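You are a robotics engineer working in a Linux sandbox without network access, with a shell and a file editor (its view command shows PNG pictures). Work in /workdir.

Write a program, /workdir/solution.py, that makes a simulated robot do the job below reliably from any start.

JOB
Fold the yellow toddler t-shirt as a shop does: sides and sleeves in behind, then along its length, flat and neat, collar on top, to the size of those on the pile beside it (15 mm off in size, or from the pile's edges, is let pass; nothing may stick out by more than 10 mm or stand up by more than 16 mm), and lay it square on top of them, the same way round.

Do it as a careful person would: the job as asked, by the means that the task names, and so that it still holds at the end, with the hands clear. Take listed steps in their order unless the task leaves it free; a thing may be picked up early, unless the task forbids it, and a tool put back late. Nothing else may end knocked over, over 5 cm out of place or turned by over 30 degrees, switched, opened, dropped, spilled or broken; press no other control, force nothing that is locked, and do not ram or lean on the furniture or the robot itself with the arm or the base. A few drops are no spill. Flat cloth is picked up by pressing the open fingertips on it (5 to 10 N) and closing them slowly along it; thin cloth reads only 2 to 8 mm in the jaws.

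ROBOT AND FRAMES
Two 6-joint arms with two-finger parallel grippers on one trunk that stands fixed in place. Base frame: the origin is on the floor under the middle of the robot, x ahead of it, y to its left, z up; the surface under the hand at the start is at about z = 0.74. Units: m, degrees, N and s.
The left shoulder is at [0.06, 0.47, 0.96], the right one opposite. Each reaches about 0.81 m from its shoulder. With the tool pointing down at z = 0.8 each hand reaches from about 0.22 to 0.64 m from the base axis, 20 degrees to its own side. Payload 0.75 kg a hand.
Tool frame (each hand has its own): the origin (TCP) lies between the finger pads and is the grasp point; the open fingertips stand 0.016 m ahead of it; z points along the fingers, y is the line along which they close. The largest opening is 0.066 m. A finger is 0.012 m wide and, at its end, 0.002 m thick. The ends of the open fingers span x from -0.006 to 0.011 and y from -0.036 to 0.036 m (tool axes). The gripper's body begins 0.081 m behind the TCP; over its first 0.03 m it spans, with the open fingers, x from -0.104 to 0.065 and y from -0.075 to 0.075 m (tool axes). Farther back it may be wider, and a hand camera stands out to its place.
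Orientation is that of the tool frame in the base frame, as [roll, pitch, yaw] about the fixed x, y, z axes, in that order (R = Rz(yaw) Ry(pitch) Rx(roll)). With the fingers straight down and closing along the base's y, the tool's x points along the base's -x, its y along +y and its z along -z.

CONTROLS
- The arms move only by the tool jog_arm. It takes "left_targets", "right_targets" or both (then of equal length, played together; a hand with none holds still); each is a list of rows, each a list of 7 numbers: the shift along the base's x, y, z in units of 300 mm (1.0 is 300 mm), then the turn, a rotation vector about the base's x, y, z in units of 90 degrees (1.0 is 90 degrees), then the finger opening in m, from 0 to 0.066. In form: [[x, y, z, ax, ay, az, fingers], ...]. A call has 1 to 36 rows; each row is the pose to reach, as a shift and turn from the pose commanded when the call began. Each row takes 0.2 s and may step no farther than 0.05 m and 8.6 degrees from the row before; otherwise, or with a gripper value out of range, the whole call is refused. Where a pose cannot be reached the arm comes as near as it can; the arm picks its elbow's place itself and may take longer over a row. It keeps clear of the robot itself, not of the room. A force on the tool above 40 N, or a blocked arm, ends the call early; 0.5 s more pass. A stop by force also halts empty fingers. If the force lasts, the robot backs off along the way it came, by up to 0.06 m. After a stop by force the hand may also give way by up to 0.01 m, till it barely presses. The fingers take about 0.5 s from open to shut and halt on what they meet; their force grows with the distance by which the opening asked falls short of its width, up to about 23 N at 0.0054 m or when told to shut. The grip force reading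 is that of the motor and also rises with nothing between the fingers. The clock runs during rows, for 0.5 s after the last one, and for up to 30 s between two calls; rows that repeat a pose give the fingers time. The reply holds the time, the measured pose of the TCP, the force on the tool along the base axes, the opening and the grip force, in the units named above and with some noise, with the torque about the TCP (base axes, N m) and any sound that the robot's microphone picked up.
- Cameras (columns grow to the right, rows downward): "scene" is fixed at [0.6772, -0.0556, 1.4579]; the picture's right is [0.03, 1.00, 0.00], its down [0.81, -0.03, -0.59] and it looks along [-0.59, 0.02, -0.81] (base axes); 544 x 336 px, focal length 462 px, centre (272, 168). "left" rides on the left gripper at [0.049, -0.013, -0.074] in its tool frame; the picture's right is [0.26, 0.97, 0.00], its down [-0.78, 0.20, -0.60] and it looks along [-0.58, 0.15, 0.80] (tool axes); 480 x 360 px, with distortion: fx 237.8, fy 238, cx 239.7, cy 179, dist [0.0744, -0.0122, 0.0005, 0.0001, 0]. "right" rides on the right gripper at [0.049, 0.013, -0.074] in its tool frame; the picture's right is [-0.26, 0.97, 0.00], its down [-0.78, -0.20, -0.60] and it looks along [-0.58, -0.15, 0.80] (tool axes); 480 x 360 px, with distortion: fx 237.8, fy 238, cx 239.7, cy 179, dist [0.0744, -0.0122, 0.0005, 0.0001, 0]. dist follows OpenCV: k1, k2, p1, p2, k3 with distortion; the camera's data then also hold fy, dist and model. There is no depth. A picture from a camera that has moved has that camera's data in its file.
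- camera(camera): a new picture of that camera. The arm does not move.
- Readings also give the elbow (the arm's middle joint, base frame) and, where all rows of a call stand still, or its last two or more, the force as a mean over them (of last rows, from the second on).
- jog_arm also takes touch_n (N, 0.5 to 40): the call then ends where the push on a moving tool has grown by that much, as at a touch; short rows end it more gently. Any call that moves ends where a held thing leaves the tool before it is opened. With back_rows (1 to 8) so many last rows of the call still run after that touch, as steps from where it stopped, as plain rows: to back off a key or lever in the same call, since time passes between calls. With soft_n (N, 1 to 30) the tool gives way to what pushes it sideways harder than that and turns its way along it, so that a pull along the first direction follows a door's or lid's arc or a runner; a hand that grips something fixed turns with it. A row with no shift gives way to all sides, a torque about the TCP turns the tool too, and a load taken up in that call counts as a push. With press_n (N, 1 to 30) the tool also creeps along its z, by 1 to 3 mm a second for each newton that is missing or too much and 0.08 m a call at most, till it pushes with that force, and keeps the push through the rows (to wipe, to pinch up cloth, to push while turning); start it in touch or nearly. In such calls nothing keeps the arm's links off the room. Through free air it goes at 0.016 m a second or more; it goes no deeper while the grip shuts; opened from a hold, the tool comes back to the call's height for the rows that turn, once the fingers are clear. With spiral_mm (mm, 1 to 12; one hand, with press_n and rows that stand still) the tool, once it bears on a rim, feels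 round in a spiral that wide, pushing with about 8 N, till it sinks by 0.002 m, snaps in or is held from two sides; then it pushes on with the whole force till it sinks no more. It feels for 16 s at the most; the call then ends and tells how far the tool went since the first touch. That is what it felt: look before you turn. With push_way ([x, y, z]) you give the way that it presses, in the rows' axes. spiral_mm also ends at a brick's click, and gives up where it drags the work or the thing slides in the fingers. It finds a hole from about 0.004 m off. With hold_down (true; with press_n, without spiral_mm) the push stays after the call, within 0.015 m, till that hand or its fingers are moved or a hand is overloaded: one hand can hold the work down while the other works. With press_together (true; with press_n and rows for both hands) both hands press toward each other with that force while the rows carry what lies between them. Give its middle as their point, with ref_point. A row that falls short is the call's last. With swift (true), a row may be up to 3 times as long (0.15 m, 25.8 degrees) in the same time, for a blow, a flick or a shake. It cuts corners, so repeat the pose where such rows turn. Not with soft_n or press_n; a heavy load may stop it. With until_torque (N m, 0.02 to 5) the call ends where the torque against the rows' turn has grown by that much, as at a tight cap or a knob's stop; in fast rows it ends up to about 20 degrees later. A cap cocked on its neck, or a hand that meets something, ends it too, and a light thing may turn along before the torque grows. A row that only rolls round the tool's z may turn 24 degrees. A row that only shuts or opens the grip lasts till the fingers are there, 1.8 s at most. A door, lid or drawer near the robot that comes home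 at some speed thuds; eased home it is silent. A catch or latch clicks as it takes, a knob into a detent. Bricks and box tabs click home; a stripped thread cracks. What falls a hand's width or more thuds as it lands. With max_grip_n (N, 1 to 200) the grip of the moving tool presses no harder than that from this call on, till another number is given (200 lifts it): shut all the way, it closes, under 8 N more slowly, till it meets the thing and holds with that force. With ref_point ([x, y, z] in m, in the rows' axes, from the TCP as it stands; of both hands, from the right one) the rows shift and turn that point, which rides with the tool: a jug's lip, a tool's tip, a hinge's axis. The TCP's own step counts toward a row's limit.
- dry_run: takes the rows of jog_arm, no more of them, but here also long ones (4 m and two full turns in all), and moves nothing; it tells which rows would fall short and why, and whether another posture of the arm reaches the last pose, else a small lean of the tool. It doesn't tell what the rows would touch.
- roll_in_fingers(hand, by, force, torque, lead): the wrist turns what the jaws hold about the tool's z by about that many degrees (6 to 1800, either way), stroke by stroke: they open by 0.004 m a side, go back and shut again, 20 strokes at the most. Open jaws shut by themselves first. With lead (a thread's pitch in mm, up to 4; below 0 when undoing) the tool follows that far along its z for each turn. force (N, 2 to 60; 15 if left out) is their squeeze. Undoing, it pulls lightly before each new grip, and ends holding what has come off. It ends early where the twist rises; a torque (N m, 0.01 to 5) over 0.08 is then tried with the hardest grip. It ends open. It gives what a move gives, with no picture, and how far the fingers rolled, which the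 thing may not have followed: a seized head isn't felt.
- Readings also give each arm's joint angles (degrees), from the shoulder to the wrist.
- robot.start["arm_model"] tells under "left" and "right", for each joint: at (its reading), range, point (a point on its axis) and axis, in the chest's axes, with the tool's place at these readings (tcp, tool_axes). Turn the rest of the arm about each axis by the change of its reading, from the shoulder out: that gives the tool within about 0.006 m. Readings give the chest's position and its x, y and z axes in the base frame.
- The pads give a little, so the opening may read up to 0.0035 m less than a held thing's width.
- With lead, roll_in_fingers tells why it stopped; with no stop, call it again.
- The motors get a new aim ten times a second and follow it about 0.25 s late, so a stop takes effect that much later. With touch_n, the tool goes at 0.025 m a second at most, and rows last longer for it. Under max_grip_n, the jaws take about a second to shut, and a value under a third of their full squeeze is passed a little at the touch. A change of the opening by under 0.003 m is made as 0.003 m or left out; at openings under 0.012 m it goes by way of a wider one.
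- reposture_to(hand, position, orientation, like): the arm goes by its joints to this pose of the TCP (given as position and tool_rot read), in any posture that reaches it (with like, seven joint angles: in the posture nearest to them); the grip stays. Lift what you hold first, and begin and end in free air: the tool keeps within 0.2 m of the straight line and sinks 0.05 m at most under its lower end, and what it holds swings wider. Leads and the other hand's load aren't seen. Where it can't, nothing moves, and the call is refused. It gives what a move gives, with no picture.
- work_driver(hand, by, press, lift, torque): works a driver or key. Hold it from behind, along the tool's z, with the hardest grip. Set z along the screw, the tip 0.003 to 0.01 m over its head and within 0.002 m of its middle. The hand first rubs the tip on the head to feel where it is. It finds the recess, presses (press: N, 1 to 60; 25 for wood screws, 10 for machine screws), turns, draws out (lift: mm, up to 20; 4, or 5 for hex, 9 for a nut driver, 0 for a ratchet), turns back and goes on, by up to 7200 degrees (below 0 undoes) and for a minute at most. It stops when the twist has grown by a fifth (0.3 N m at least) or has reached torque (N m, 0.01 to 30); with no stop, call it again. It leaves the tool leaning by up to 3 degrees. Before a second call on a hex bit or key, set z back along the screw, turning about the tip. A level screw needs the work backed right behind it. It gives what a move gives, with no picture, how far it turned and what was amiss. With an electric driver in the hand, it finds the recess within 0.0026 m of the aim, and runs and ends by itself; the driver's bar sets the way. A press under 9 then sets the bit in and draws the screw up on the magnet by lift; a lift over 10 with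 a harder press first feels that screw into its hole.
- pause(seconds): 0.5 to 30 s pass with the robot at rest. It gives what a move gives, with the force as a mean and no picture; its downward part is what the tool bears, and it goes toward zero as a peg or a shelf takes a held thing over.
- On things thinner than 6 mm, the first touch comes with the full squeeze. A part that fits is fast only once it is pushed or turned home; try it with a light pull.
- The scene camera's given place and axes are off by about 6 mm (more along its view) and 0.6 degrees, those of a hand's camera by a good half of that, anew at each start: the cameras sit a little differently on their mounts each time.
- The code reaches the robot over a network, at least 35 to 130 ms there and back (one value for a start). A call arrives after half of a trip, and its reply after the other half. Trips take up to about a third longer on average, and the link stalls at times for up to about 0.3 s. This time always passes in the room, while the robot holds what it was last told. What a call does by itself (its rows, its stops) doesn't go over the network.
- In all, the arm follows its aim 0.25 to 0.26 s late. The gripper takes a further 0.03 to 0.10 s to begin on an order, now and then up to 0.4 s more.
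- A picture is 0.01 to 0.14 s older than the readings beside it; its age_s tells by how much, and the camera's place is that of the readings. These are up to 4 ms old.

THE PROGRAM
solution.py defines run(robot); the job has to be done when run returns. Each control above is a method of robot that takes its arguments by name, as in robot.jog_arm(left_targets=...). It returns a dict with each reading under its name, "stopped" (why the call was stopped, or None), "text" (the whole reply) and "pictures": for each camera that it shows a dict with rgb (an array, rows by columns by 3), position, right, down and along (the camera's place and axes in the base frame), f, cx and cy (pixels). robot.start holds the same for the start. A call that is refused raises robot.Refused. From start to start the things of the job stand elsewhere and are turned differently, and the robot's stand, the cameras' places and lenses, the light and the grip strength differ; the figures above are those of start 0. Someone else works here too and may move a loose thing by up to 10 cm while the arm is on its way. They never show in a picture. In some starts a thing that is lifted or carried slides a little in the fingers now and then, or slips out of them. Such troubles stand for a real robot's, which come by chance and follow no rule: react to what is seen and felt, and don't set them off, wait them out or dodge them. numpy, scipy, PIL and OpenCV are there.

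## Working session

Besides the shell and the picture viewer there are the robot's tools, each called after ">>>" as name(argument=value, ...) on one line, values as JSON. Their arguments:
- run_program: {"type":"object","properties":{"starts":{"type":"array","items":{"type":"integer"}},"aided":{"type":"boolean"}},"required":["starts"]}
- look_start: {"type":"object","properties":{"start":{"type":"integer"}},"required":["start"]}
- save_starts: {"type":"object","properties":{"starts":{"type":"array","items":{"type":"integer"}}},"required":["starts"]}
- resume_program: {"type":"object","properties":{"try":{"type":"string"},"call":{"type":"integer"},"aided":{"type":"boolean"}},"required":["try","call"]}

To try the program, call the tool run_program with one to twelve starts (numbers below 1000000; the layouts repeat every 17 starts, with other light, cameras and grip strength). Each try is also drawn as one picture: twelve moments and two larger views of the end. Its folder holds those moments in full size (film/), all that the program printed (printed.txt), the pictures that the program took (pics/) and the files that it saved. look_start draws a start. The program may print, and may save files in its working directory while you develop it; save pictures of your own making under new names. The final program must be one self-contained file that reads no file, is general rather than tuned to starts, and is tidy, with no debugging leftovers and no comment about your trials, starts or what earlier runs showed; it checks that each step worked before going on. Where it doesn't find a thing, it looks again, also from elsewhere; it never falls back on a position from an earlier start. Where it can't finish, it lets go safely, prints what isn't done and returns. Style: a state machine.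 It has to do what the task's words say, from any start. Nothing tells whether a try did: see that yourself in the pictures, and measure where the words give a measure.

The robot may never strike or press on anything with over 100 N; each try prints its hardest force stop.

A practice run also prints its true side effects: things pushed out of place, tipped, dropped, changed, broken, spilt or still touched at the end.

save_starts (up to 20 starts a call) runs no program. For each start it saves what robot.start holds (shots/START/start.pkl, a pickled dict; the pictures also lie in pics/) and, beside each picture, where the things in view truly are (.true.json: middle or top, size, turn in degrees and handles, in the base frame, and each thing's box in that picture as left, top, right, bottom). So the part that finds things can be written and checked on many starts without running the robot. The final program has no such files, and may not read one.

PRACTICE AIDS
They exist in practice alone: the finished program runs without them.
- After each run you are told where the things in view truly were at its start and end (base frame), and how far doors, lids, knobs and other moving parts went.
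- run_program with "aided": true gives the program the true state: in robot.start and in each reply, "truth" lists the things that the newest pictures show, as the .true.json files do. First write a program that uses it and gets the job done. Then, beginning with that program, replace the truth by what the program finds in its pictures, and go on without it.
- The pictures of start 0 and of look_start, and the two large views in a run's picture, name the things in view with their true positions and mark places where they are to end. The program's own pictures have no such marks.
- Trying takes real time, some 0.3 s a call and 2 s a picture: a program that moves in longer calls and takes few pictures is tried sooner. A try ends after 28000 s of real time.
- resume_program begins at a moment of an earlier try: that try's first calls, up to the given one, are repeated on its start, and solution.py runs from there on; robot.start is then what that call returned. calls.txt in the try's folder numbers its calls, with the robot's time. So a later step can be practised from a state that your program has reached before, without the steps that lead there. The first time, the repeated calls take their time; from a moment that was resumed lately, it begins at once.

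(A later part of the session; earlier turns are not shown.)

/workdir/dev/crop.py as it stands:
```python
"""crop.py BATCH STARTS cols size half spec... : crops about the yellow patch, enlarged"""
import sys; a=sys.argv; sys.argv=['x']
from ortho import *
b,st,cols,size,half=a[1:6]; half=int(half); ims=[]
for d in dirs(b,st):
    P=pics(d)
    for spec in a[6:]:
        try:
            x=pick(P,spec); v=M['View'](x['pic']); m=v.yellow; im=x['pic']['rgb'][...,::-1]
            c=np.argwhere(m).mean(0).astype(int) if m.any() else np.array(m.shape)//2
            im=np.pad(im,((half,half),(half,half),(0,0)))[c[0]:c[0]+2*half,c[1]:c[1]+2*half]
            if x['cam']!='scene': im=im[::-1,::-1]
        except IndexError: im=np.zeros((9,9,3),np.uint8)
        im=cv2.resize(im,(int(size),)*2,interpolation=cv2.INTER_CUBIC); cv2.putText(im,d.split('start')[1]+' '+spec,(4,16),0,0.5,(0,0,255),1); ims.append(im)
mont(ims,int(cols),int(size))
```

```bash
cd /workdir; for d in runs/014_*; do echo "=== $d $(head -1 $d/log.txt)"; grep -E "PINCH|RESULT|PACK|HELD|FIND" $d/log.txt | cut -c1-330; done
```

```text
=== runs/014_start1010 {'h': 0.085, 'inner': 0.018, 'es': 4}
    PINCH hem {'left': 0.0026}
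    PINCH sleeve {'left': 0.0029}
    PINCH hem {'right': 0.0024}
    PINCH sleeve {'right': 0.0026}
    PINCH length {'left': 0.0033, 'right': 0.0033}
    PACK [0, 6] 2.8 size [208, 191] at [0.477 0.025] 166/332
    FIND slid [0, 2] -2.1 size [205, 190] at [ 0.274 -0.139] 152/188
    RESULT slid top 30 c [-4, -2, 11] box [[98, 92, 11], [-86, 86, 18], [-92, -85, 18], [96, -86, 15]] neck [91, -14, 2] own [[98, -50, 4], [100, 53, 5], [14, -45, 10], [5, 17, 19]] blue [0.337, -0.364, 0.77] -73.0
    PINCH edge {'right': 0.0004}
    PINCH edge {'right': 0.0}
    PINCH edge {'right': 0.0035}
    HELD 0.0033
    RESULT held top 42 c [-13, 52, -2] box [[82, 133, -38], [-35, 207, -36], [-24, -85, 17], [89, -73, 2]] neck [35, 157, -38] own [[73, -32, 2], [27, 144, -27], [15, 81, -25], [-22, 76, 8]] blue [0.36, -0.417, 0.77] -63.0
    RESULT laid top 44 c [-17, 57, -6] box [[82, 133, -38], [-46, 199, -29], [-26, -76, 11], [88, -73, 7]] neck [35, 157, -38] own [[73, -31, 2], [28, 149, -30], [17, 82, -26], [-27, 79, -2]] blue [0.36, -0.418, 0.77] -63.0
    RESULT patted top 42 c [-18, 57, -7] box [[82, 133, -38], [-46, 199, -29], [-29, -75, 8], [85, -71, 10]] neck [35, 157, -38] own [[73, -32, 2], [28, 150, -31], [16, 82, -26], [-29, 80, -4]] blue [0.36, -0.417, 0.77] -63.0
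=== runs/014_start829 {'peel': True, 'h': 0.1, 'gap': 0.03}
    PINCH hem {'left': 0.0022}
    PINCH sleeve {'left': 0.0028}
    PINCH hem {'right': 0.0036}
    PINCH sleeve {'right': 0.0028}
    PINCH length {'left': 0.0042, 'right': 0.004}
    PACK [5, -3] -0.2 size [212, 184] at [0.486 0.009] 196/286
    FIND slid [-4, -2] -1.4 size [200, 190] at [ 0.418 -0.196] 165/229
    RESULT slid top 34 c [-3, 0, 11] box [[99, 87, 19], [-86, 89, 17], [-78, -90, 9], [104, -90, 13]] neck [90, -1, 2] own [[103, -62, 2], [102, 62, 10], [4, -43, 8], [8, 39, 14]] blue [0.473, -0.401, 0.77] -77.0
    PINCH edge {'right': 0.0048}
    HELD 0.0048
    RESULT held top 59 c [6, 0, 12] box [[90, 92, -22], [-83, 72, 6], [-35, -83, 34], [112, -84, 5]] neck [95, 19, 8] own [[101, 69, -4], [113, -46, 4], [9, 44, 13], [23, -39, 5]] blue [0.476, -0.41, 0.77] -76.0
    RESULT laid top 47 c [6, -1, 12] box [[95, 89, -13], [-83, 72, 6], [-53, -91, 36], [115, -82, 7]] neck [95, 18, 8] own [[101, 69, -5], [113, -48, 5], [10, 44, 13], [23, -39, 5]] blue [0.476, -0.41, 0.77] -76.0
    RESULT patted top 44 c [5, -2, 11] box [[95, 89, -14], [-84, 72, 5], [-56, -94, 32], [115, -82, 8]] neck [94, 19, 8] own [[101, 70, -4], [113, -48, 5], [10, 44, 13], [23, -39, 5]] blue [0.476, -0.41, 0.77] -76.0
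=== runs/014_start849 {'peel': True, 'h': 0.13, 'gap': 0.03, 'es': 12, 'pat': 'push'}
    PINCH hem {'left': 0.0021}
    PINCH sleeve {'left': 0.0029}
    PINCH hem {'right': 0.0037}
    PINCH sleeve {'right': 0.0024}
    PINCH length {'left': 0.0029, 'right': 0.004}
    PACK [-1, 3] -1.6 size [205, 188] at [ 0.485 -0.014] 197/345
    FIND slid [-3, 7] 0.6 size [197, 199] at [ 0.445 -0.222] 155/181
    RESULT slid top 35 c [-3, -5, 11] box [[-86, 87, 11], [-81, -96, 20], [96, -92, 28], [97, 78, 25]] neck [94, -6, 2] own [[94, -57, 7], [97, 45, 6], [9, -35, 10], [10, 28, 15]] blue [0.413, -0.443, 0.77] -100.0
    PINCH edge {'right': 0.004}
    HELD 0.0019
    RESULT held top 32 c [11, 57, -2] box [[63, 179, -20], [-94, 79, -18], [-23, -75, 17], [129, 97, -17]] neck [76, 159, -29] own [[96, 86, -19], [35, 12, 10], [-1, 124, -11], [23, 114, -27]] blue [0.409, -0.468, 0.77] -100.0
    RESULT laid top 34 c [11, 61, -4] box [[61, 183, -29], [-94, 80, -20], [-6, -83, 17], [130, 96, -25]] neck [75, 161, -37] own [[95, 88, -23], [36, 13, 10], [-2, 129, -17], [21, 116, -29]] blue [0.409, -0.468, 0.77] -100.0
    RESULT pushed top 34 c [7, 109, -6] box [[59, 222, -33], [-97, 120, -27], [-4, -29, 17], [124, 147, -31]] neck [72, 209, -31] own [[91, 136, -28], [35, 68, 10], [-9, 175, -26], [22, 153, -31]] blue [0.418, -0.418, 0.77] -97.0
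=== runs/014_start865 {'peel': True, 'h': 0.075, 'gap': 0.1, 'inner': 0.03, 'sz': 0.013}
    PINCH hem {'left': 0.0027}
    PINCH sleeve {'left': 0.0025}
    PINCH hem {'right': 0.0029}
    PINCH sleeve {'right': 0.0027}
    PINCH length {'left': 0.0043, 'right': 0.004}
    PACK [3, 3] -1.6 size [212, 178] at [ 0.479 -0.008] 215/271
    FIND slid [-4, -4] -1.5 size [207, 186] at [ 0.431 -0.11 ] 175/232
    RESULT slid top 38 c [-10, 0, 12] box [[88, 79, 14], [-95, 86, 11], [-87, -85, 24], [93, -80, 16]] neck [85, -3, 2] own [[90, -48, 6], [89, 59, 11], [1, -38, 7], [6, 40, 14]] blue [0.516, -0.371, 0.77] -73.0
    PINCH edge {'right': 0.0067}
    HELD 0.0067
    RESULT held top 68 c [-11, 0, 15] box [[80, 87, -14], [-95, 76, 8], [-52, -74, 41], [81, -73, 8]] neck [80, 18, 15] own [[87, 56, 5], [86, -44, 3], [-3, 37, 13], [7, -39, 5]] blue [0.526, -0.397, 0.77] -68.0
    RESULT laid top 51 c [-12, -2, 13] box [[79, 88, -15], [-95, 77, 7], [-79, -84, 40], [89, -71, 13]] neck [80, 18, 15] own [[87, 56, 5], [88, -48, 7], [-3, 38, 13], [8, -37, 6]] blue [0.526, -0.397, 0.77] -68.0
    RESULT patted top 36 c [-13, -2, 11] box [[79, 88, -16], [-97, 76, 5], [-90, -89, 31], [89, -73, 12]] neck [79, 18, 16] own [[87, 57, 4], [89, -48, 5], [-5, 37, 14], [7, -38, 6]] blue [0.526, -0.397, 0.77] -68.0
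=== runs/014_start867 {'peel': True, 'h': 0.09, 'gap': 0.05, 'inner': 0.018, 'lean': 30, 'sz': 0.007}
    PINCH hem {'left': 0.0021}
    PINCH sleeve {'left': 0.0029}
    PINCH hem {'right': 0.0027}
    PINCH sleeve {'right': 0.0029}
    PINCH length {'left': 0.0029, 'right': 0.0037}
    PACK [2, -1] 0.8 size [191, 177] at [ 0.484 -0.009] 185/306
    FIND slid [2, -1] 0.7 size [190, 187] at [ 0.449 -0.232] 162/225
    RESULT slid top 40 c [-4, 4, 12] box [[-87, 89, 17], [-76, -82, 23], [104, -88, 17], [95, 78, 17]] neck [89, 4, 2] own [[108, -75, 2], [87, 45, 16], [10, -40, 9], [11, 48, 10]] blue [0.438, -0.461, 0.77] -94.0
    PINCH edge {'right': 0.0043}
    HELD 0.0042
    RESULT held top 56 c [-5, -5, 14] box [[-79, 79, 10], [-69, -83, 43], [86, -95, 19], [104, 96, -20]] neck [81, 10, 7] own [[104, 96, -20], [84, -65, 7], [4, 41, 11], [11, -48, 7]] blue [0.436, -0.476, 0.77] -92.0
    RESULT laid top 43 c [-5, -8, 12] box [[-79, 78, 11], [-88, -90, 24], [86, -110, 6], [104, 95, -20]] neck [81, 5, 7] own [[104, 95, -20], [84, -67, 7], [5, 40, 11], [12, -48, 8]] blue [0.436, -0.476, 0.77] -92.0
    RESULT patted top 37 c [-6, -9, 11] box [[-80, 78, 11], [-91, -92, 15], [86, -110, 5], [104, 95, -20]] neck [81, 4, 7] own [[104, 95, -20], [84, -67, 7], [5, 40, 10], [12, -48, 8]] blue [0.436, -0.476, 0.77] -92.0
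=== runs/014_start898 {'flip': True}
    PINCH hem {'left': 0.0032}
    PINCH sleeve {'left': 0.0029}
    PINCH hem {'right': 0.0027}
    PINCH sleeve {'right': 0.0032}
    PINCH length {'left': 0.0036, 'right': 0.0036}
    PACK [5, -1] 2.3 size [201, 176] at [0.498 0.019] 184/350
    PINCH flip {'left': 0.0063, 'right': 0.0029}
    FIND flipped [-5, 3] 0.5 size [200, 192] at [ 0.469 -0.023] 155/341
    RESULT flipped top 33 c [-4, -1, 11] box [[-82, -93, 17], [82, -107, 23], [54, 145, 4], [-93, 80, 13]] neck [98, -3, 2] own [[54, 145, 4], [74, -107, 13], [48, 6, 12], [43, -16, 5]] blue [0.518, -0.357, 0.77] -91.0
    FIND slid [14, 27] -8.6 size [214, 174] at [ 0.538 -0.096] 82/210
    RESULT slid top 33 c [17, -21, 11] box [[-101, 86, 4], [-92, -74, 14], [74, -127, 23], [147, 20, 12]] neck [56, 63, 12] own [[-101, 86, 4], [147, 20, 12], [27, 26, 10], [46, 16, 5]] blue [0.518, -0.357, 0.77] -91.0
    PINCH edge {'right': 0.0044}
    HELD 0.0044
    RESULT held top 41 c [-1, 1, 14] box [[-118, 91, -27], [-98, -62, 14], [67, -59, 19], [133, 58, -9]] neck [31, 69, 19] own [[-118, 91, -27], [128, 57, -18], [-1, 46, 11], [19, 42, 6]] blue [0.518, -0.36, 0.77] -91.0
    RESULT laid top 41 c [0, 1, 13] box [[-116, 91, -28], [-99, -63, 11], [68, -59, 19], [133, 58, -12]] neck [31, 69, 19] own [[-116, 91, -28], [127, 57, -21], [-1, 46, 11], [19, 42, 5]] blue [0.518, -0.36, 0.77] -91.0
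    RESULT patted top 39 c [0, 1, 12] box [[-115, 89, -33], [-93, -76, 12], [70, -62, 15], [133, 58, -14]] neck [32, 71, 21] own [[-115, 89, -33], [127, 56, -23], [-1, 46, 11], [19, 42, 5]] blue [0.518, -0.36, 0.77] -91.0
=== runs/014_start902 {'flip': True, 'h': 0.065, 'fi': 0.03, 'sz': 0.013, 'es': 12}
    PINCH hem {'left': 0.0028}
    PINCH sleeve {'left': 0.0028}
    PINCH hem {'right': 0.0028}
    PINCH sleeve {'right': 0.0028}
    PINCH length {'left': 0.0032, 'right': 0.0032}
    PACK [1, 0] -1.7 size [203, 185] at [ 0.474 -0.015] 215/341
    PINCH flip {'left': 0.0076, 'right': 0.006}
    FIND flipped [-6, -6] -3.8 size [204, 190] at [ 0.474 -0.014] 217/348
    RESULT flipped top 36 c [-8, 3, 13] box [[90, -92, 7], [93, 80, 13], [-93, 87, 14], [-89, -88, 15]] neck [96, -5, 2] own [[53, 109, 14], [70, -67, 6], [23, 32, 23], [43, 0, 14]] blue [0.45, -0.418, 0.77] -73.0
    FIND slid [-4, 3] 0.8 size [203, 187] at [ 0.374 -0.193] 38/171
    RESULT slid top 37 c [18, -10, 12] box [[54, 110, 17], [-102, 1, 15], [17, -131, 23], [154, -17, 15]] neck [105, 50, 2] own [[-1, 110, 12], [125, -9, 7], [24, 31, 16], [63, 18, 10]] blue [0.45, -0.418, 0.77] -73.0
    PINCH edge {'right': 0.0036}
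    HELD 0.0036
    RESULT held top 46 c [-4, 17, 11] box [[-40, 140, -29], [-112, 0, 19], [23, -81, 20], [125, 26, -10]] neck [66, 81, 15] own [[-48, 134, -36], [71, 65, -18], [-6, 57, 6], [33, 58, 16]] blue [0.464, -0.458, 0.77] -70.0
    RESULT laid top 43 c [-5, 19, 10] box [[-40, 140, -30], [-114, 1, 16], [24, -81, 15], [124, 26, -15]] neck [67, 84, 12] own [[-48, 134, -36], [72, 66, -18], [-7, 59, 4], [34, 60, 14]] blue [0.464, -0.458, 0.77] -70.0
    RESULT patted top 37 c [-7, 20, 8] box [[-41, 140, -30], [-117, 1, 11], [24, -80, 17], [122, 26, -16]] neck [70, 84, 12] own [[-48, 134, -36], [72, 66, -18], [-8, 60, 4], [33, 60, 13]] blue [0.464, -0.458, 0.77] -70.0
=== runs/014_start920 {'flip': True, 'h': 0.11, 'fi': 0.018, 'sz': 0.007, 'inner': 0.018}
    PINCH hem {'left': 0.0023}
    PINCH sleeve {'left': 0.0026}
    PINCH hem {'right': 0.003}
    PINCH sleeve {'right': 0.0026}
    PINCH length {'left': 0.0033, 'right': 0.0036}
    PACK [7, 4] -0.6 size [213, 192] at [ 0.488 -0.028] 202/286
    PINCH flip {'left': 0.0036, 'right': 0.0}
    PINCH flip {'right': 0.0}
    PINCH flip {'right': 0.0026}
    FIND flipped [-7, -1] -3.9 size [202, 206] at [ 0.459 -0.019] 188/345
    RESULT flipped top 41 c [-4, 5, 13] box [[81, -100, 5], [74, 129, 5], [-86, 91, 7], [-87, -89, 14]] neck [97, -4, 2] own [[70, 119, 3], [33, -85, 12], [43, 13, 20], [45, 20, 8]] blue [0.399, -0.503, 0.77] -109.0
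    FIND slid [-9, -22] -4.3 size [213, 196] at [ 0.464 -0.297] 63/155
    RESULT slid top 40 c [-1, 17, 12] box [[-111, 68, 8], [-43, -102, 16], [117, -44, 6], [25, 159, 4]] neck [96, 45, 8] own [[25, 149, 2], [69, -51, 12], [35, 38, 11], [34, 47, 5]] blue [0.399, -0.503, 0.77] -109.0
    PINCH edge {'right': 0.0026}
    HELD 0.002
    RESULT held top 36 c [-11, 44, 1] box [[-23, 183, -34], [-122, 53, -7], [-13, -88, 21], [113, 26, -14]] neck [74, 94, 0] own [[-20, 173, -38], [43, 44, -11], [14, 74, 11], [19, 80, -8]] blue [0.379, -0.548, 0.77] -110.0
    RESULT laid top 35 c [-11, 48, 0] box [[-23, 183, -35], [-123, 55, -14], [-12, -81, 14], [115, 24, -16]] neck [74, 99, -12] own [[-20, 173, -37], [43, 44, -11], [14, 78, 4], [19, 82, -14]] blue [0.379, -0.548, 0.77] -110.0
    RESULT patted top 30 c [-13, 50, -2] box [[-24, 184, -35], [-124, 56, -17], [-16, -83, 15], [115, 24, -16]] neck [73, 102, -14] own [[-21, 174, -37], [43, 44, -11], [14, 80, -1], [20, 84, -19]] blue [0.379, -0.548, 0.77] -110.0
=== runs/014_start938 {'flip': True, 'h': 0.085, 'lean': 35, 'fv': 0.028, 'inner': 0.03}
    PINCH hem {'left': 0.0026}
    PINCH sleeve {'left': 0.0026}
    PINCH hem {'right': 0.0026}
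    PINCH sleeve {'right': 0.0026}
    PINCH length {'left': 0.0037, 'right': 0.0037}
    PACK [12, 0] -0.4 size [211, 175] at [0.489 0.012] 201/275
    PINCH flip {'left': 0.0041, 'right': 0.0067}
    FIND flipped [-24, 7] -10.0 size [211, 178] at [ 0.483 -0.027] 101/269
    RESULT flipped top 43 c [4, 31, 12] box [[60, -100, 9], [100, 125, 12], [-59, 138, 25], [-85, -36, 7]] neck [102, 18, 2] own [[104, 91, 10], [49, -60, 2], [80, -2, 1], [22, 13, 5]] blue [0.5, -0.384, 0.77] -70.0
    FIND slid [-19, 2] -7.3 size [219, 180] at [ 0.401 -0.169] 77/151
    RESULT slid top 40 c [12, 18, 11] box [[27, 149, 12], [-104, 60, 22], [-15, -91, 9], [137, -49, 15]] neck [95, 68, 2] own [[51, 127, 9], [109, -27, 1], [94, 40, 1], [39, 14, 5]] blue [0.5, -0.384, 0.77] -70.0
    PINCH edge {'right': 0.0059}
    HELD 0.003
    RESULT held top 35 c [-8, 39, 3] box [[-12, 167, -29], [-122, 62, 13], [-28, -71, 26], [124, -14, -12]] neck [68, 94, 3] own [[16, 149, -27], [24, 77, -12], [60, 65, 3], [16, 50, 20]] blue [0.51, -0.423, 0.77] -68.0
    RESULT laid top 35 c [-8, 42, 2] box [[-12, 168, -29], [-125, 64, 5], [-14, -73, 13], [125, -14, -13]] neck [69, 96, -5] own [[16, 150, -29], [24, 80, -14], [61, 67, -1], [17, 56, 18]] blue [0.51, -0.423, 0.77] -68.0
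    RESULT patted top 31 c [-9, 43, 0] box [[-12, 168, -29], [-127, 63, -3], [-16, -72, 12], [124, -13, -11]] neck [68, 97, -6] own [[16, 150, -29], [24, 82, -14], [61, 67, -2], [17, 56, 17]] blue [0.51, -0.423, 0.77] -68.0
=== runs/014_start956 {'h': 0.085, 'lean': -35, 'pat': 'push'}
    PINCH hem {'left': 0.0029}
    PINCH sleeve {'left': 0.003}
    PINCH hem {'right': 0.0029}
    PINCH sleeve {'right': 0.0025}
    PINCH length {'left': 0.006, 'right': 0.004}
    PACK [8, -2] 1.2 size [207, 176] at [ 0.49  -0.007] 205/263
    FIND slid [1, -3] -3.4 size [207, 181] at [ 0.334 -0.168] 145/231
    RESULT slid top 36 c [-14, -2, 12] box [[87, 70, 15], [-94, 83, 6], [-88, -89, 22], [97, -75, 8]] neck [77, 1, 2] own [[96, -44, 5], [72, 58, 21], [-5, -36, 12], [1, 38, 11]] blue [0.375, -0.401, 0.77] -79.0
    PINCH edge {'right': 0.004}
    HELD 0.0037
    RESULT held top 37 c [2, 7, 11] box [[111, 68, 3], [-64, 98, 0], [-77, -70, 21], [97, -76, 12]] neck [89, 2, 2] own [[99, -47, 5], [96, 58, 12], [8, -29, 15], [23, 39, 15]] blue [0.38, -0.429, 0.77] -79.0
    RESULT laid top 34 c [2, 7, 10] box [[111, 69, 1], [-64, 100, 16], [-80, -69, 19], [98, -80, 2]] neck [90, 2, 2] own [[100, -47, 5], [96, 60, 11], [8, -28, 15], [23, 40, 14]] blue [0.38, -0.429, 0.77] -79.0
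    RESULT pushed top 34 c [0, 71, 7] box [[106, 139, 5], [-70, 160, -8], [-81, -8, 20], [99, -14, 3]] neck [89, 68, 2] own [[101, 19, 4], [93, 128, 6], [6, 37, 15], [19, 108, 14]] blue [0.367, -0.376, 0.77] -76.0
=== runs/014_start974 {'h': 0.065, 'lean': 35, 'inner': 0.035}
    PINCH hem {'left': 0.0022}
    PINCH sleeve {'left': 0.0029}
    PINCH hem {'right': 0.0031}
    PINCH sleeve {'right': 0.0022}
    PINCH length {'left': 0.0037, 'right': 0.0035}
    PACK [0, -1] -0.7 size [208, 184] at [ 0.485 -0.016] 220/278
    FIND slid [-4, -2] -0.0 size [197, 195] at [ 0.452 -0.224] 186/227
    RESULT slid top 34 c [-8, 3, 11] box [[-92, 93, 10], [-85, -89, 11], [93, -87, 21], [90, 92, 22]] neck [90, 2, 2] own [[96, -55, 5], [92, 54, 6], [1, -29, 10], [5, 47, 13]] blue [0.434, -0.456, 0.77] -96.0
    PINCH edge {'right': 0.007}
    HELD 0.0062
    RESULT held top 43 c [-15, 6, 7] box [[-103, 89, -8], [-78, -88, 15], [88, -72, 23], [76, 98, -5]] neck [80, 14, 2] own [[88, -39, 5], [82, 62, -1], [-2, -25, 11], [-4, 46, 13]] blue [0.434, -0.489, 0.77] -93.0
    RESULT laid top 36 c [-15, 5, 6] box [[-104, 89, -12], [-81, -89, 11], [90, -83, 16], [76, 98, -10]] neck [80, 14, 2] own [[89, -46, 4], [83, 63, -2], [-1, -24, 11], [-4, 48, 12]] blue [0.434, -0.489, 0.77] -93.0
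    RESULT patted top 32 c [-15, 6, 6] box [[-105, 88, -16], [-84, -88, 15], [90, -82, 14], [76, 99, -10]] neck [80, 14, 2] own [[89, -46, 4], [83, 63, -2], [-1, -24, 10], [-4, 49, 12]] blue [0.434, -0.489, 0.77] -93.0
=== runs/014_start992 {'h': 0.11, 'lean': 35, 'es': 12}
    PINCH hem {'left': 0.0028}
    PINCH sleeve {'left': 0.0025}
    PINCH hem {'right': 0.0025}
    PINCH sleeve {'right': 0.0025}
    PINCH length {'left': 0.004, 'right': 0.004}
    PACK [1, -1] -0.6 size [206, 183] at [ 0.486 -0.   ] 217/279
    FIND slid [-11, -4] 4.1 size [198, 194] at [ 0.573 -0.135] 200/253
    RESULT slid top 41 c [-3, -2, 11] box [[-83, 88, 12], [-76, -88, 32], [100, -93, 18], [95, 87, 14]] neck [92, -5, 2] own [[100, -58, 5], [98, 47, 5], [11, -42, 8], [5, 37, 15]] blue [0.516, -0.366, 0.77] -107.0
    PINCH edge {'right': 0.0037}
    HELD 0.0031
    RESULT held top 35 c [-19, 57, 2] box [[-32, 205, -34], [-130, 68, -2], [21, -80, 27], [99, 108, -9]] neck [43, 158, -38] own [[62, -20, 2], [30, 140, -23], [23, 90, 6], [-47, 111, -9]] blue [0.516, -0.366, 0.77] -107.0
    RESULT laid top 32 c [-21, 57, 1] box [[-32, 205, -35], [-130, 71, -3], [0, -89, 22], [99, 108, -10]] neck [43, 158, -38] own [[61, -22, 2], [31, 140, -24], [23, 90, 5], [-47, 111, -11]] blue [0.516, -0.366, 0.77] -107.0
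    RESULT patted top 31 c [-21, 57, 0] box [[-32, 205, -35], [-131, 71, -5], [-1, -88, 21], [99, 108, -10]] neck [43, 158, -38] own [[61, -23, 2], [30, 140, -25], [23, 90, 5], [-47, 111, -12]] blue [0.516, -0.366, 0.77] -107.0
```

```bash
cd /workdir/dev; python3 show.py 014 829,865,867 4 300 haul:left:0 haul:left:1 haul:left:2 haul:left:3 "laid top:left" "laid top:right" "patted top:left" "patted top:right" >/dev/null; ls /workdir/runs/014_start865
```

```text
calls.txt
film
film.png
log.txt
pics
printed.txt
rec.pkl
solution.py
state_edge.pkl
state_end.pkl
state_half.pkl
state_hem.pkl
state_laid.pkl
state_last.pkl
state_pack.pkl
state_slid.pkl
state_strip.pkl
```

View /tmp/a.png

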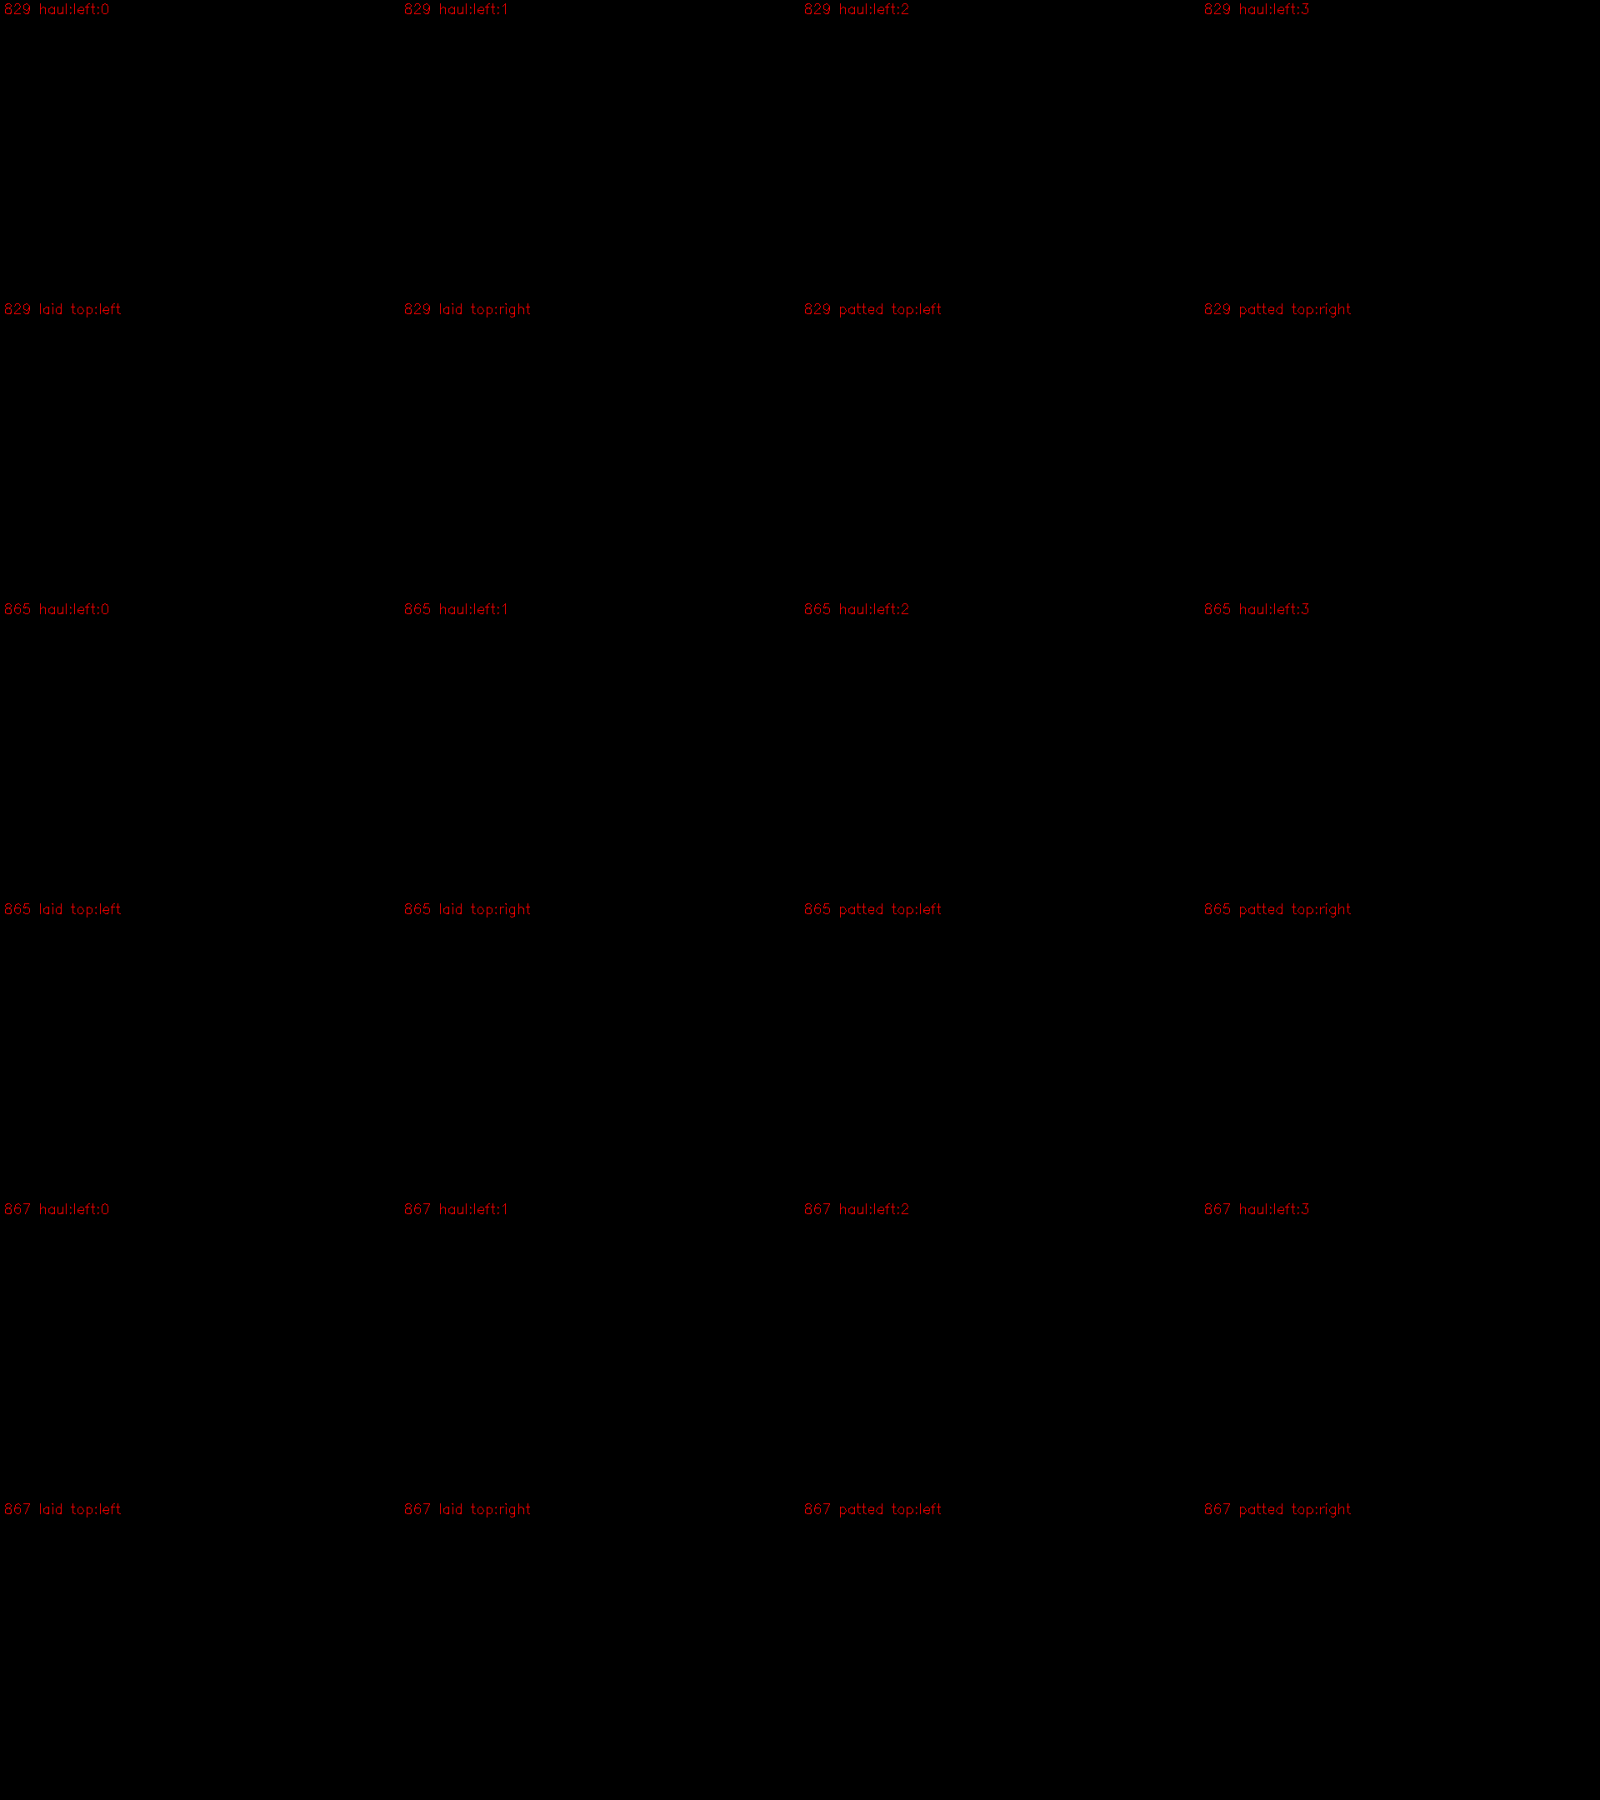

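```bash
cd /workdir/dev; python3 crop.py 014 829,865,867 6 260 90 haul:s:0 haul:s:1 haul:s:2 haul:l:3 "patted top:s" "patted top:l"; cp /tmp/a.png /tmp/b.png; python3 show.py 014 829,865,867 3 360 "patted top:r"
```

```text
(no output)
```

View /tmp/b.png

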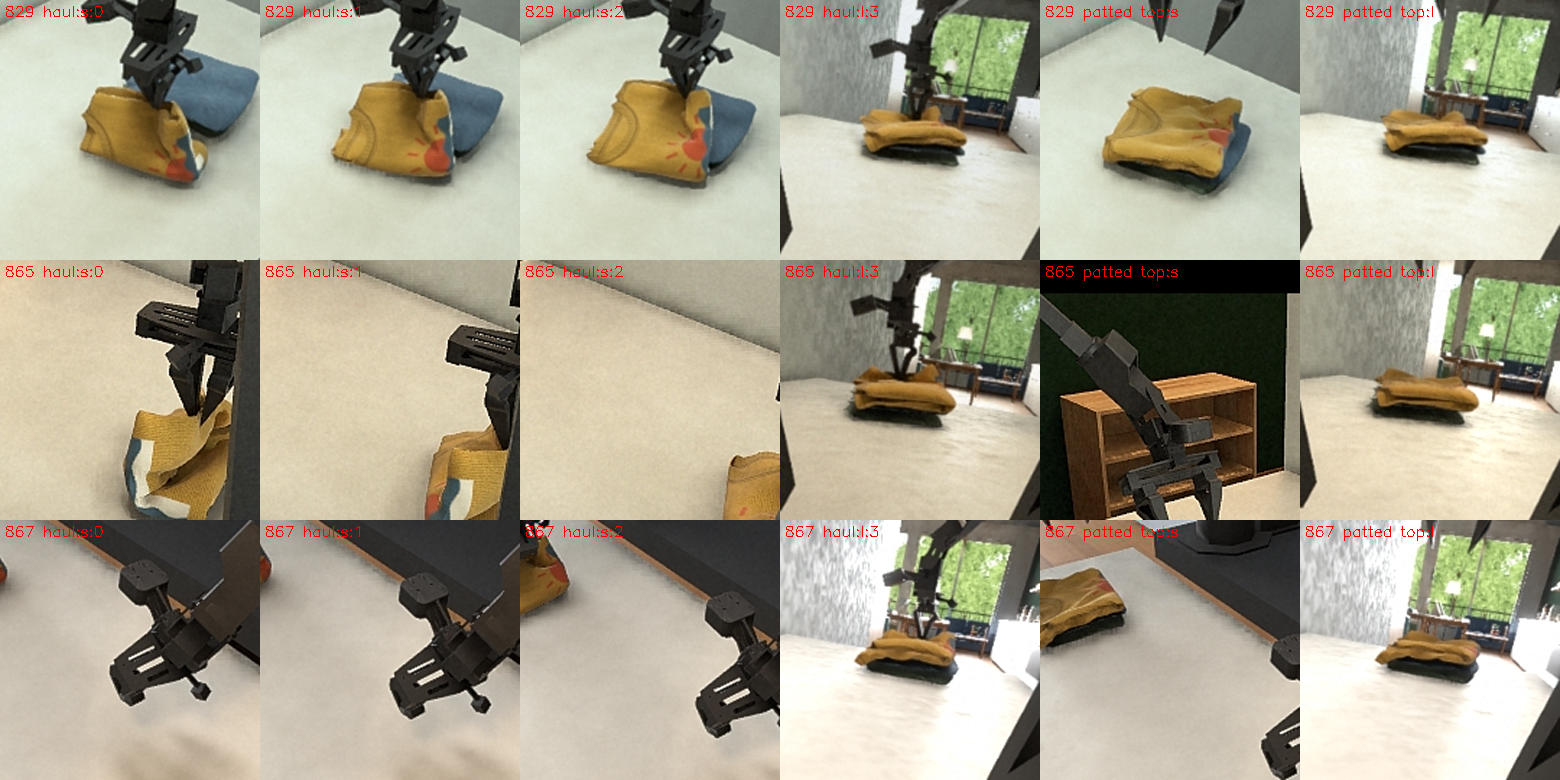

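View /tmp/a.png

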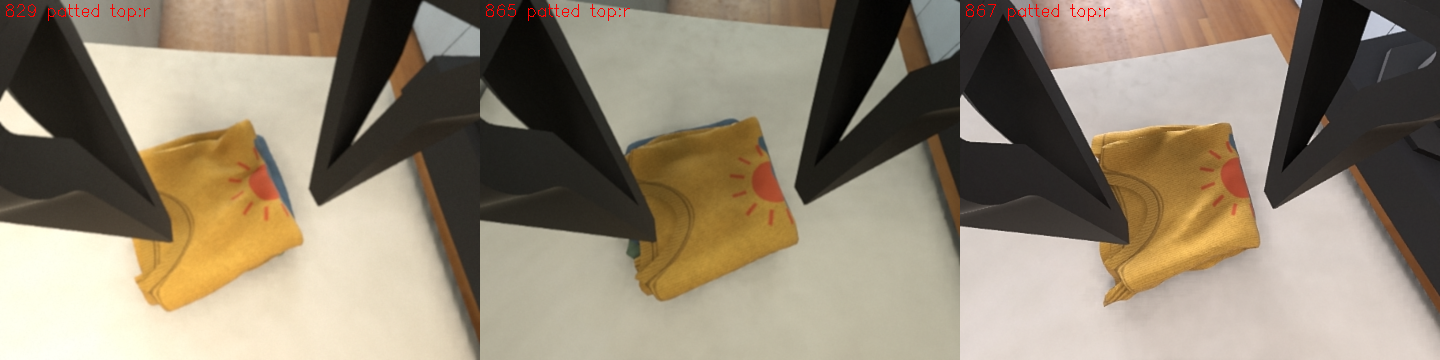

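```bash
cd /workdir/dev; python3 ortho.py 014 all 6 0.25 0.71 -0.14 0.14 0.746 900 strip:l+strip:r; cp /tmp/a.png /tmp/b.png; python3 ortho.py 014 all 6 0.36 0.62 -0.14 0.14 0.757 900 pack:l+pack:r
```

```text
(no output)
```

View /tmp/b.png

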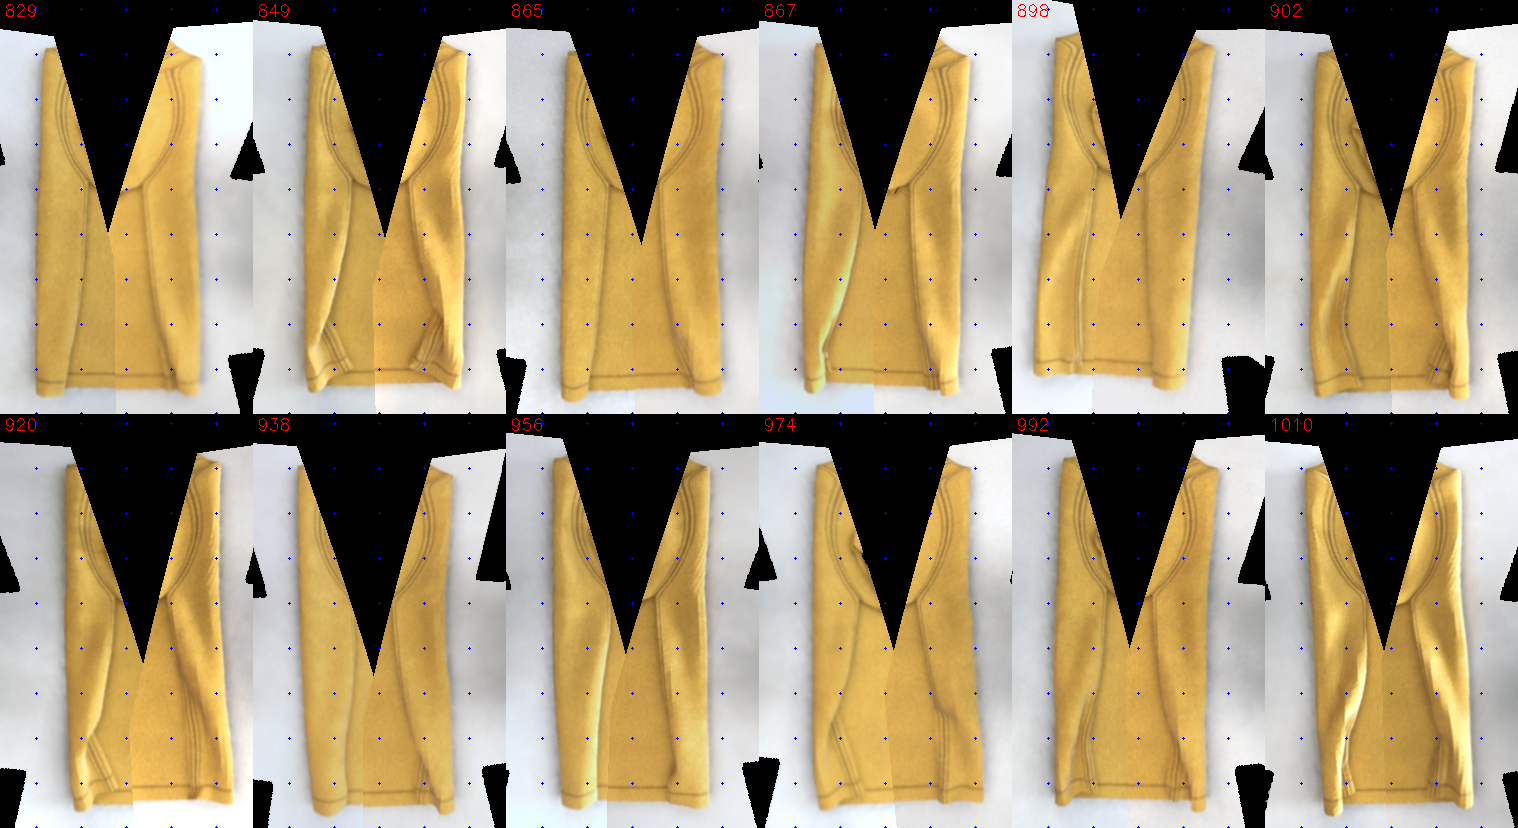

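View /tmp/a.png

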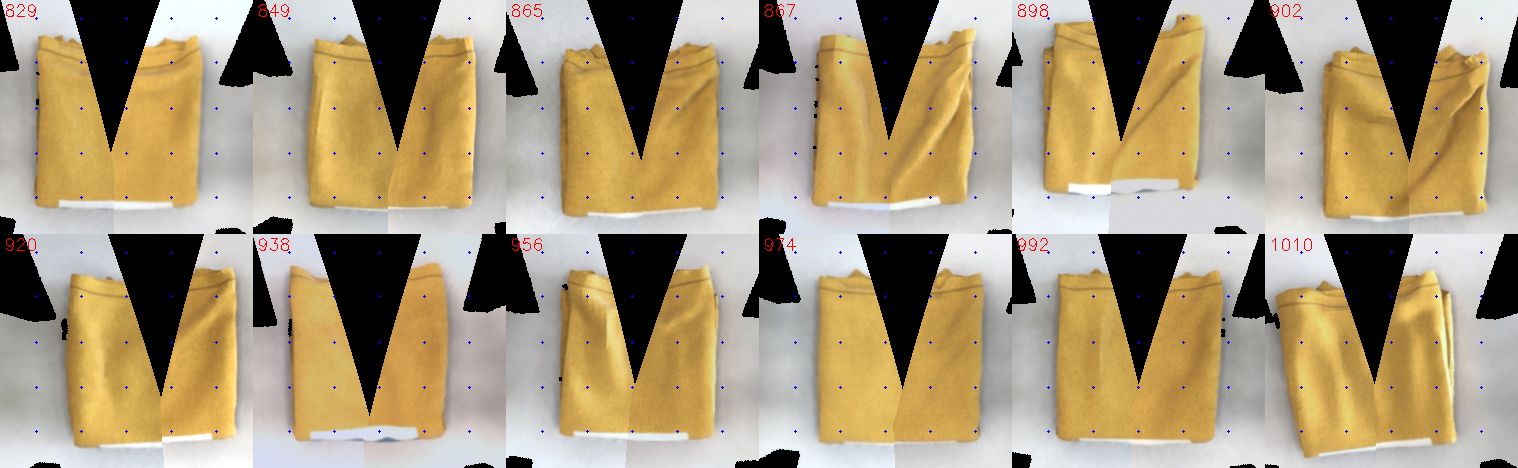

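```bash
cd /workdir/dev; cat zoom.py; python3 show.py 014 829 4 300; python3 show.py 014 829,867,849 4 360 "hem shut:l" "arc:r:0" "off:r:0" "sleeve hover:l:0"
```

```text
"""zoom.py BATCH STARTS cols size  spec@x,y,z,half ... : crops about a base-frame point (or 'tip'), enlarged"""
import sys; a=sys.argv; sys.argv=['x']
from ortho import *
b,st,cols,size=a[1:5]; ims=[]
for d in dirs(b,st):
    P=pics(d); A=arms(d)
    for full in a[5:]:
        spec,at=full.split('@'); at=at.split(','); half=int(at[-1])
        try:
            x=pick(P,spec); v=view(A,x); im=x['pic']['rgb'][...,::-1]
            c=(v.pixels(np.array(list(map(float,at[:3]))))[::-1] if at[0]!='tip' else np.array([150,240+(-6 if x['cam']=='left' else 6)])).astype(int).clip(0,np.array(im.shape[:2]))
            im=np.pad(im,((half,half),(half,half),(0,0)))[c[0]:c[0]+2*half,c[1]:c[1]+2*half]
            if x['cam']!='scene': im=im[::-1,::-1]
        except IndexError: im=np.zeros((9,9,3),np.uint8)
        im=cv2.resize(im,(int(size),)*2,interpolation=cv2.INTER_CUBIC); cv2.putText(im,d.split('start')[1]+' '+spec,(4,16),0,0.5,(0,0,255),1); ims.append(im)
mont(ims,int(cols),int(size))
/workdir/runs/014_start829 [('view', 0, 'l'), ('view', 0, 'r'), ('view', 1, 'l'), ('view', 1, 'r'), ('view', 2, 'l'), ('view', 2, 'r'), ('view', 3, 'l'), ('view', 3, 'r'), ('view', 4, 'l'), ('view', 4, 'r'), ('view', 5, 'l'), ('view', 5, 'r'), ('hem hover', 0, 'l'), ('hem shut', 0, 'l'), ('arc', 0, 'r'), ('off', 0, 'r'), ('sleeve hover', 0, 'l'), ('sleeve shut', 0, 'l'), ('arc', 1, 'r'), ('half', 0, 'l'), ('half', 0, 'r'), ('hem hover', 1, 'r'), ('hem shut', 1, 'r'), ('arc', 2, 'l'), ('off', 2, 'l'), ('sleeve hover', 1, 'r'), ('sleeve shut', 1, 'r'), ('arc', 3, 'l'), ('strip', 0, 'l'), ('strip', 0, 'r'), ('length hover', 0, 'l'),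 ('length hover', 0, 'r'), ('length shut', 0, 'l'), ('length shut', 0, 'r'), ('pull', 0, 'l'), ('pull', 0, 'r'), ('pull', 0, 's'), ('over', 0, 'l'), ('over', 0, 'r'), ('pack', 0, 'l'), ('pack', 0, 'r'), ('pack', 0, 's'), ('pile0', 0, 'r'), ('slide', 0, 's'), ('slid', 0, 'r'), ('edge hover', 0, 'r'), ('edge shut', 0, 'r'), ('haul', 0, 's'), ('haul', 0, 'l'), ('haul', 0, 'r'), ('haul', 1, 's'), ('haul', 1, 'l'), ('haul', 1, 'r'), ('haul', 2, 's'), ('haul', 2, 'l'), ('haul', 2, 'r'), ('haul', 3, 's'), ('haul', 3, 'l'), ('haul', 3, 'r'), ('laid top', 0, 'r'), ('laid top', 0, 's'), ('laid top', 0, 'l'), ('patted top', 0, 'r'), ('patted top', 0, 's'), ('patted top', 0, 'l')]
```

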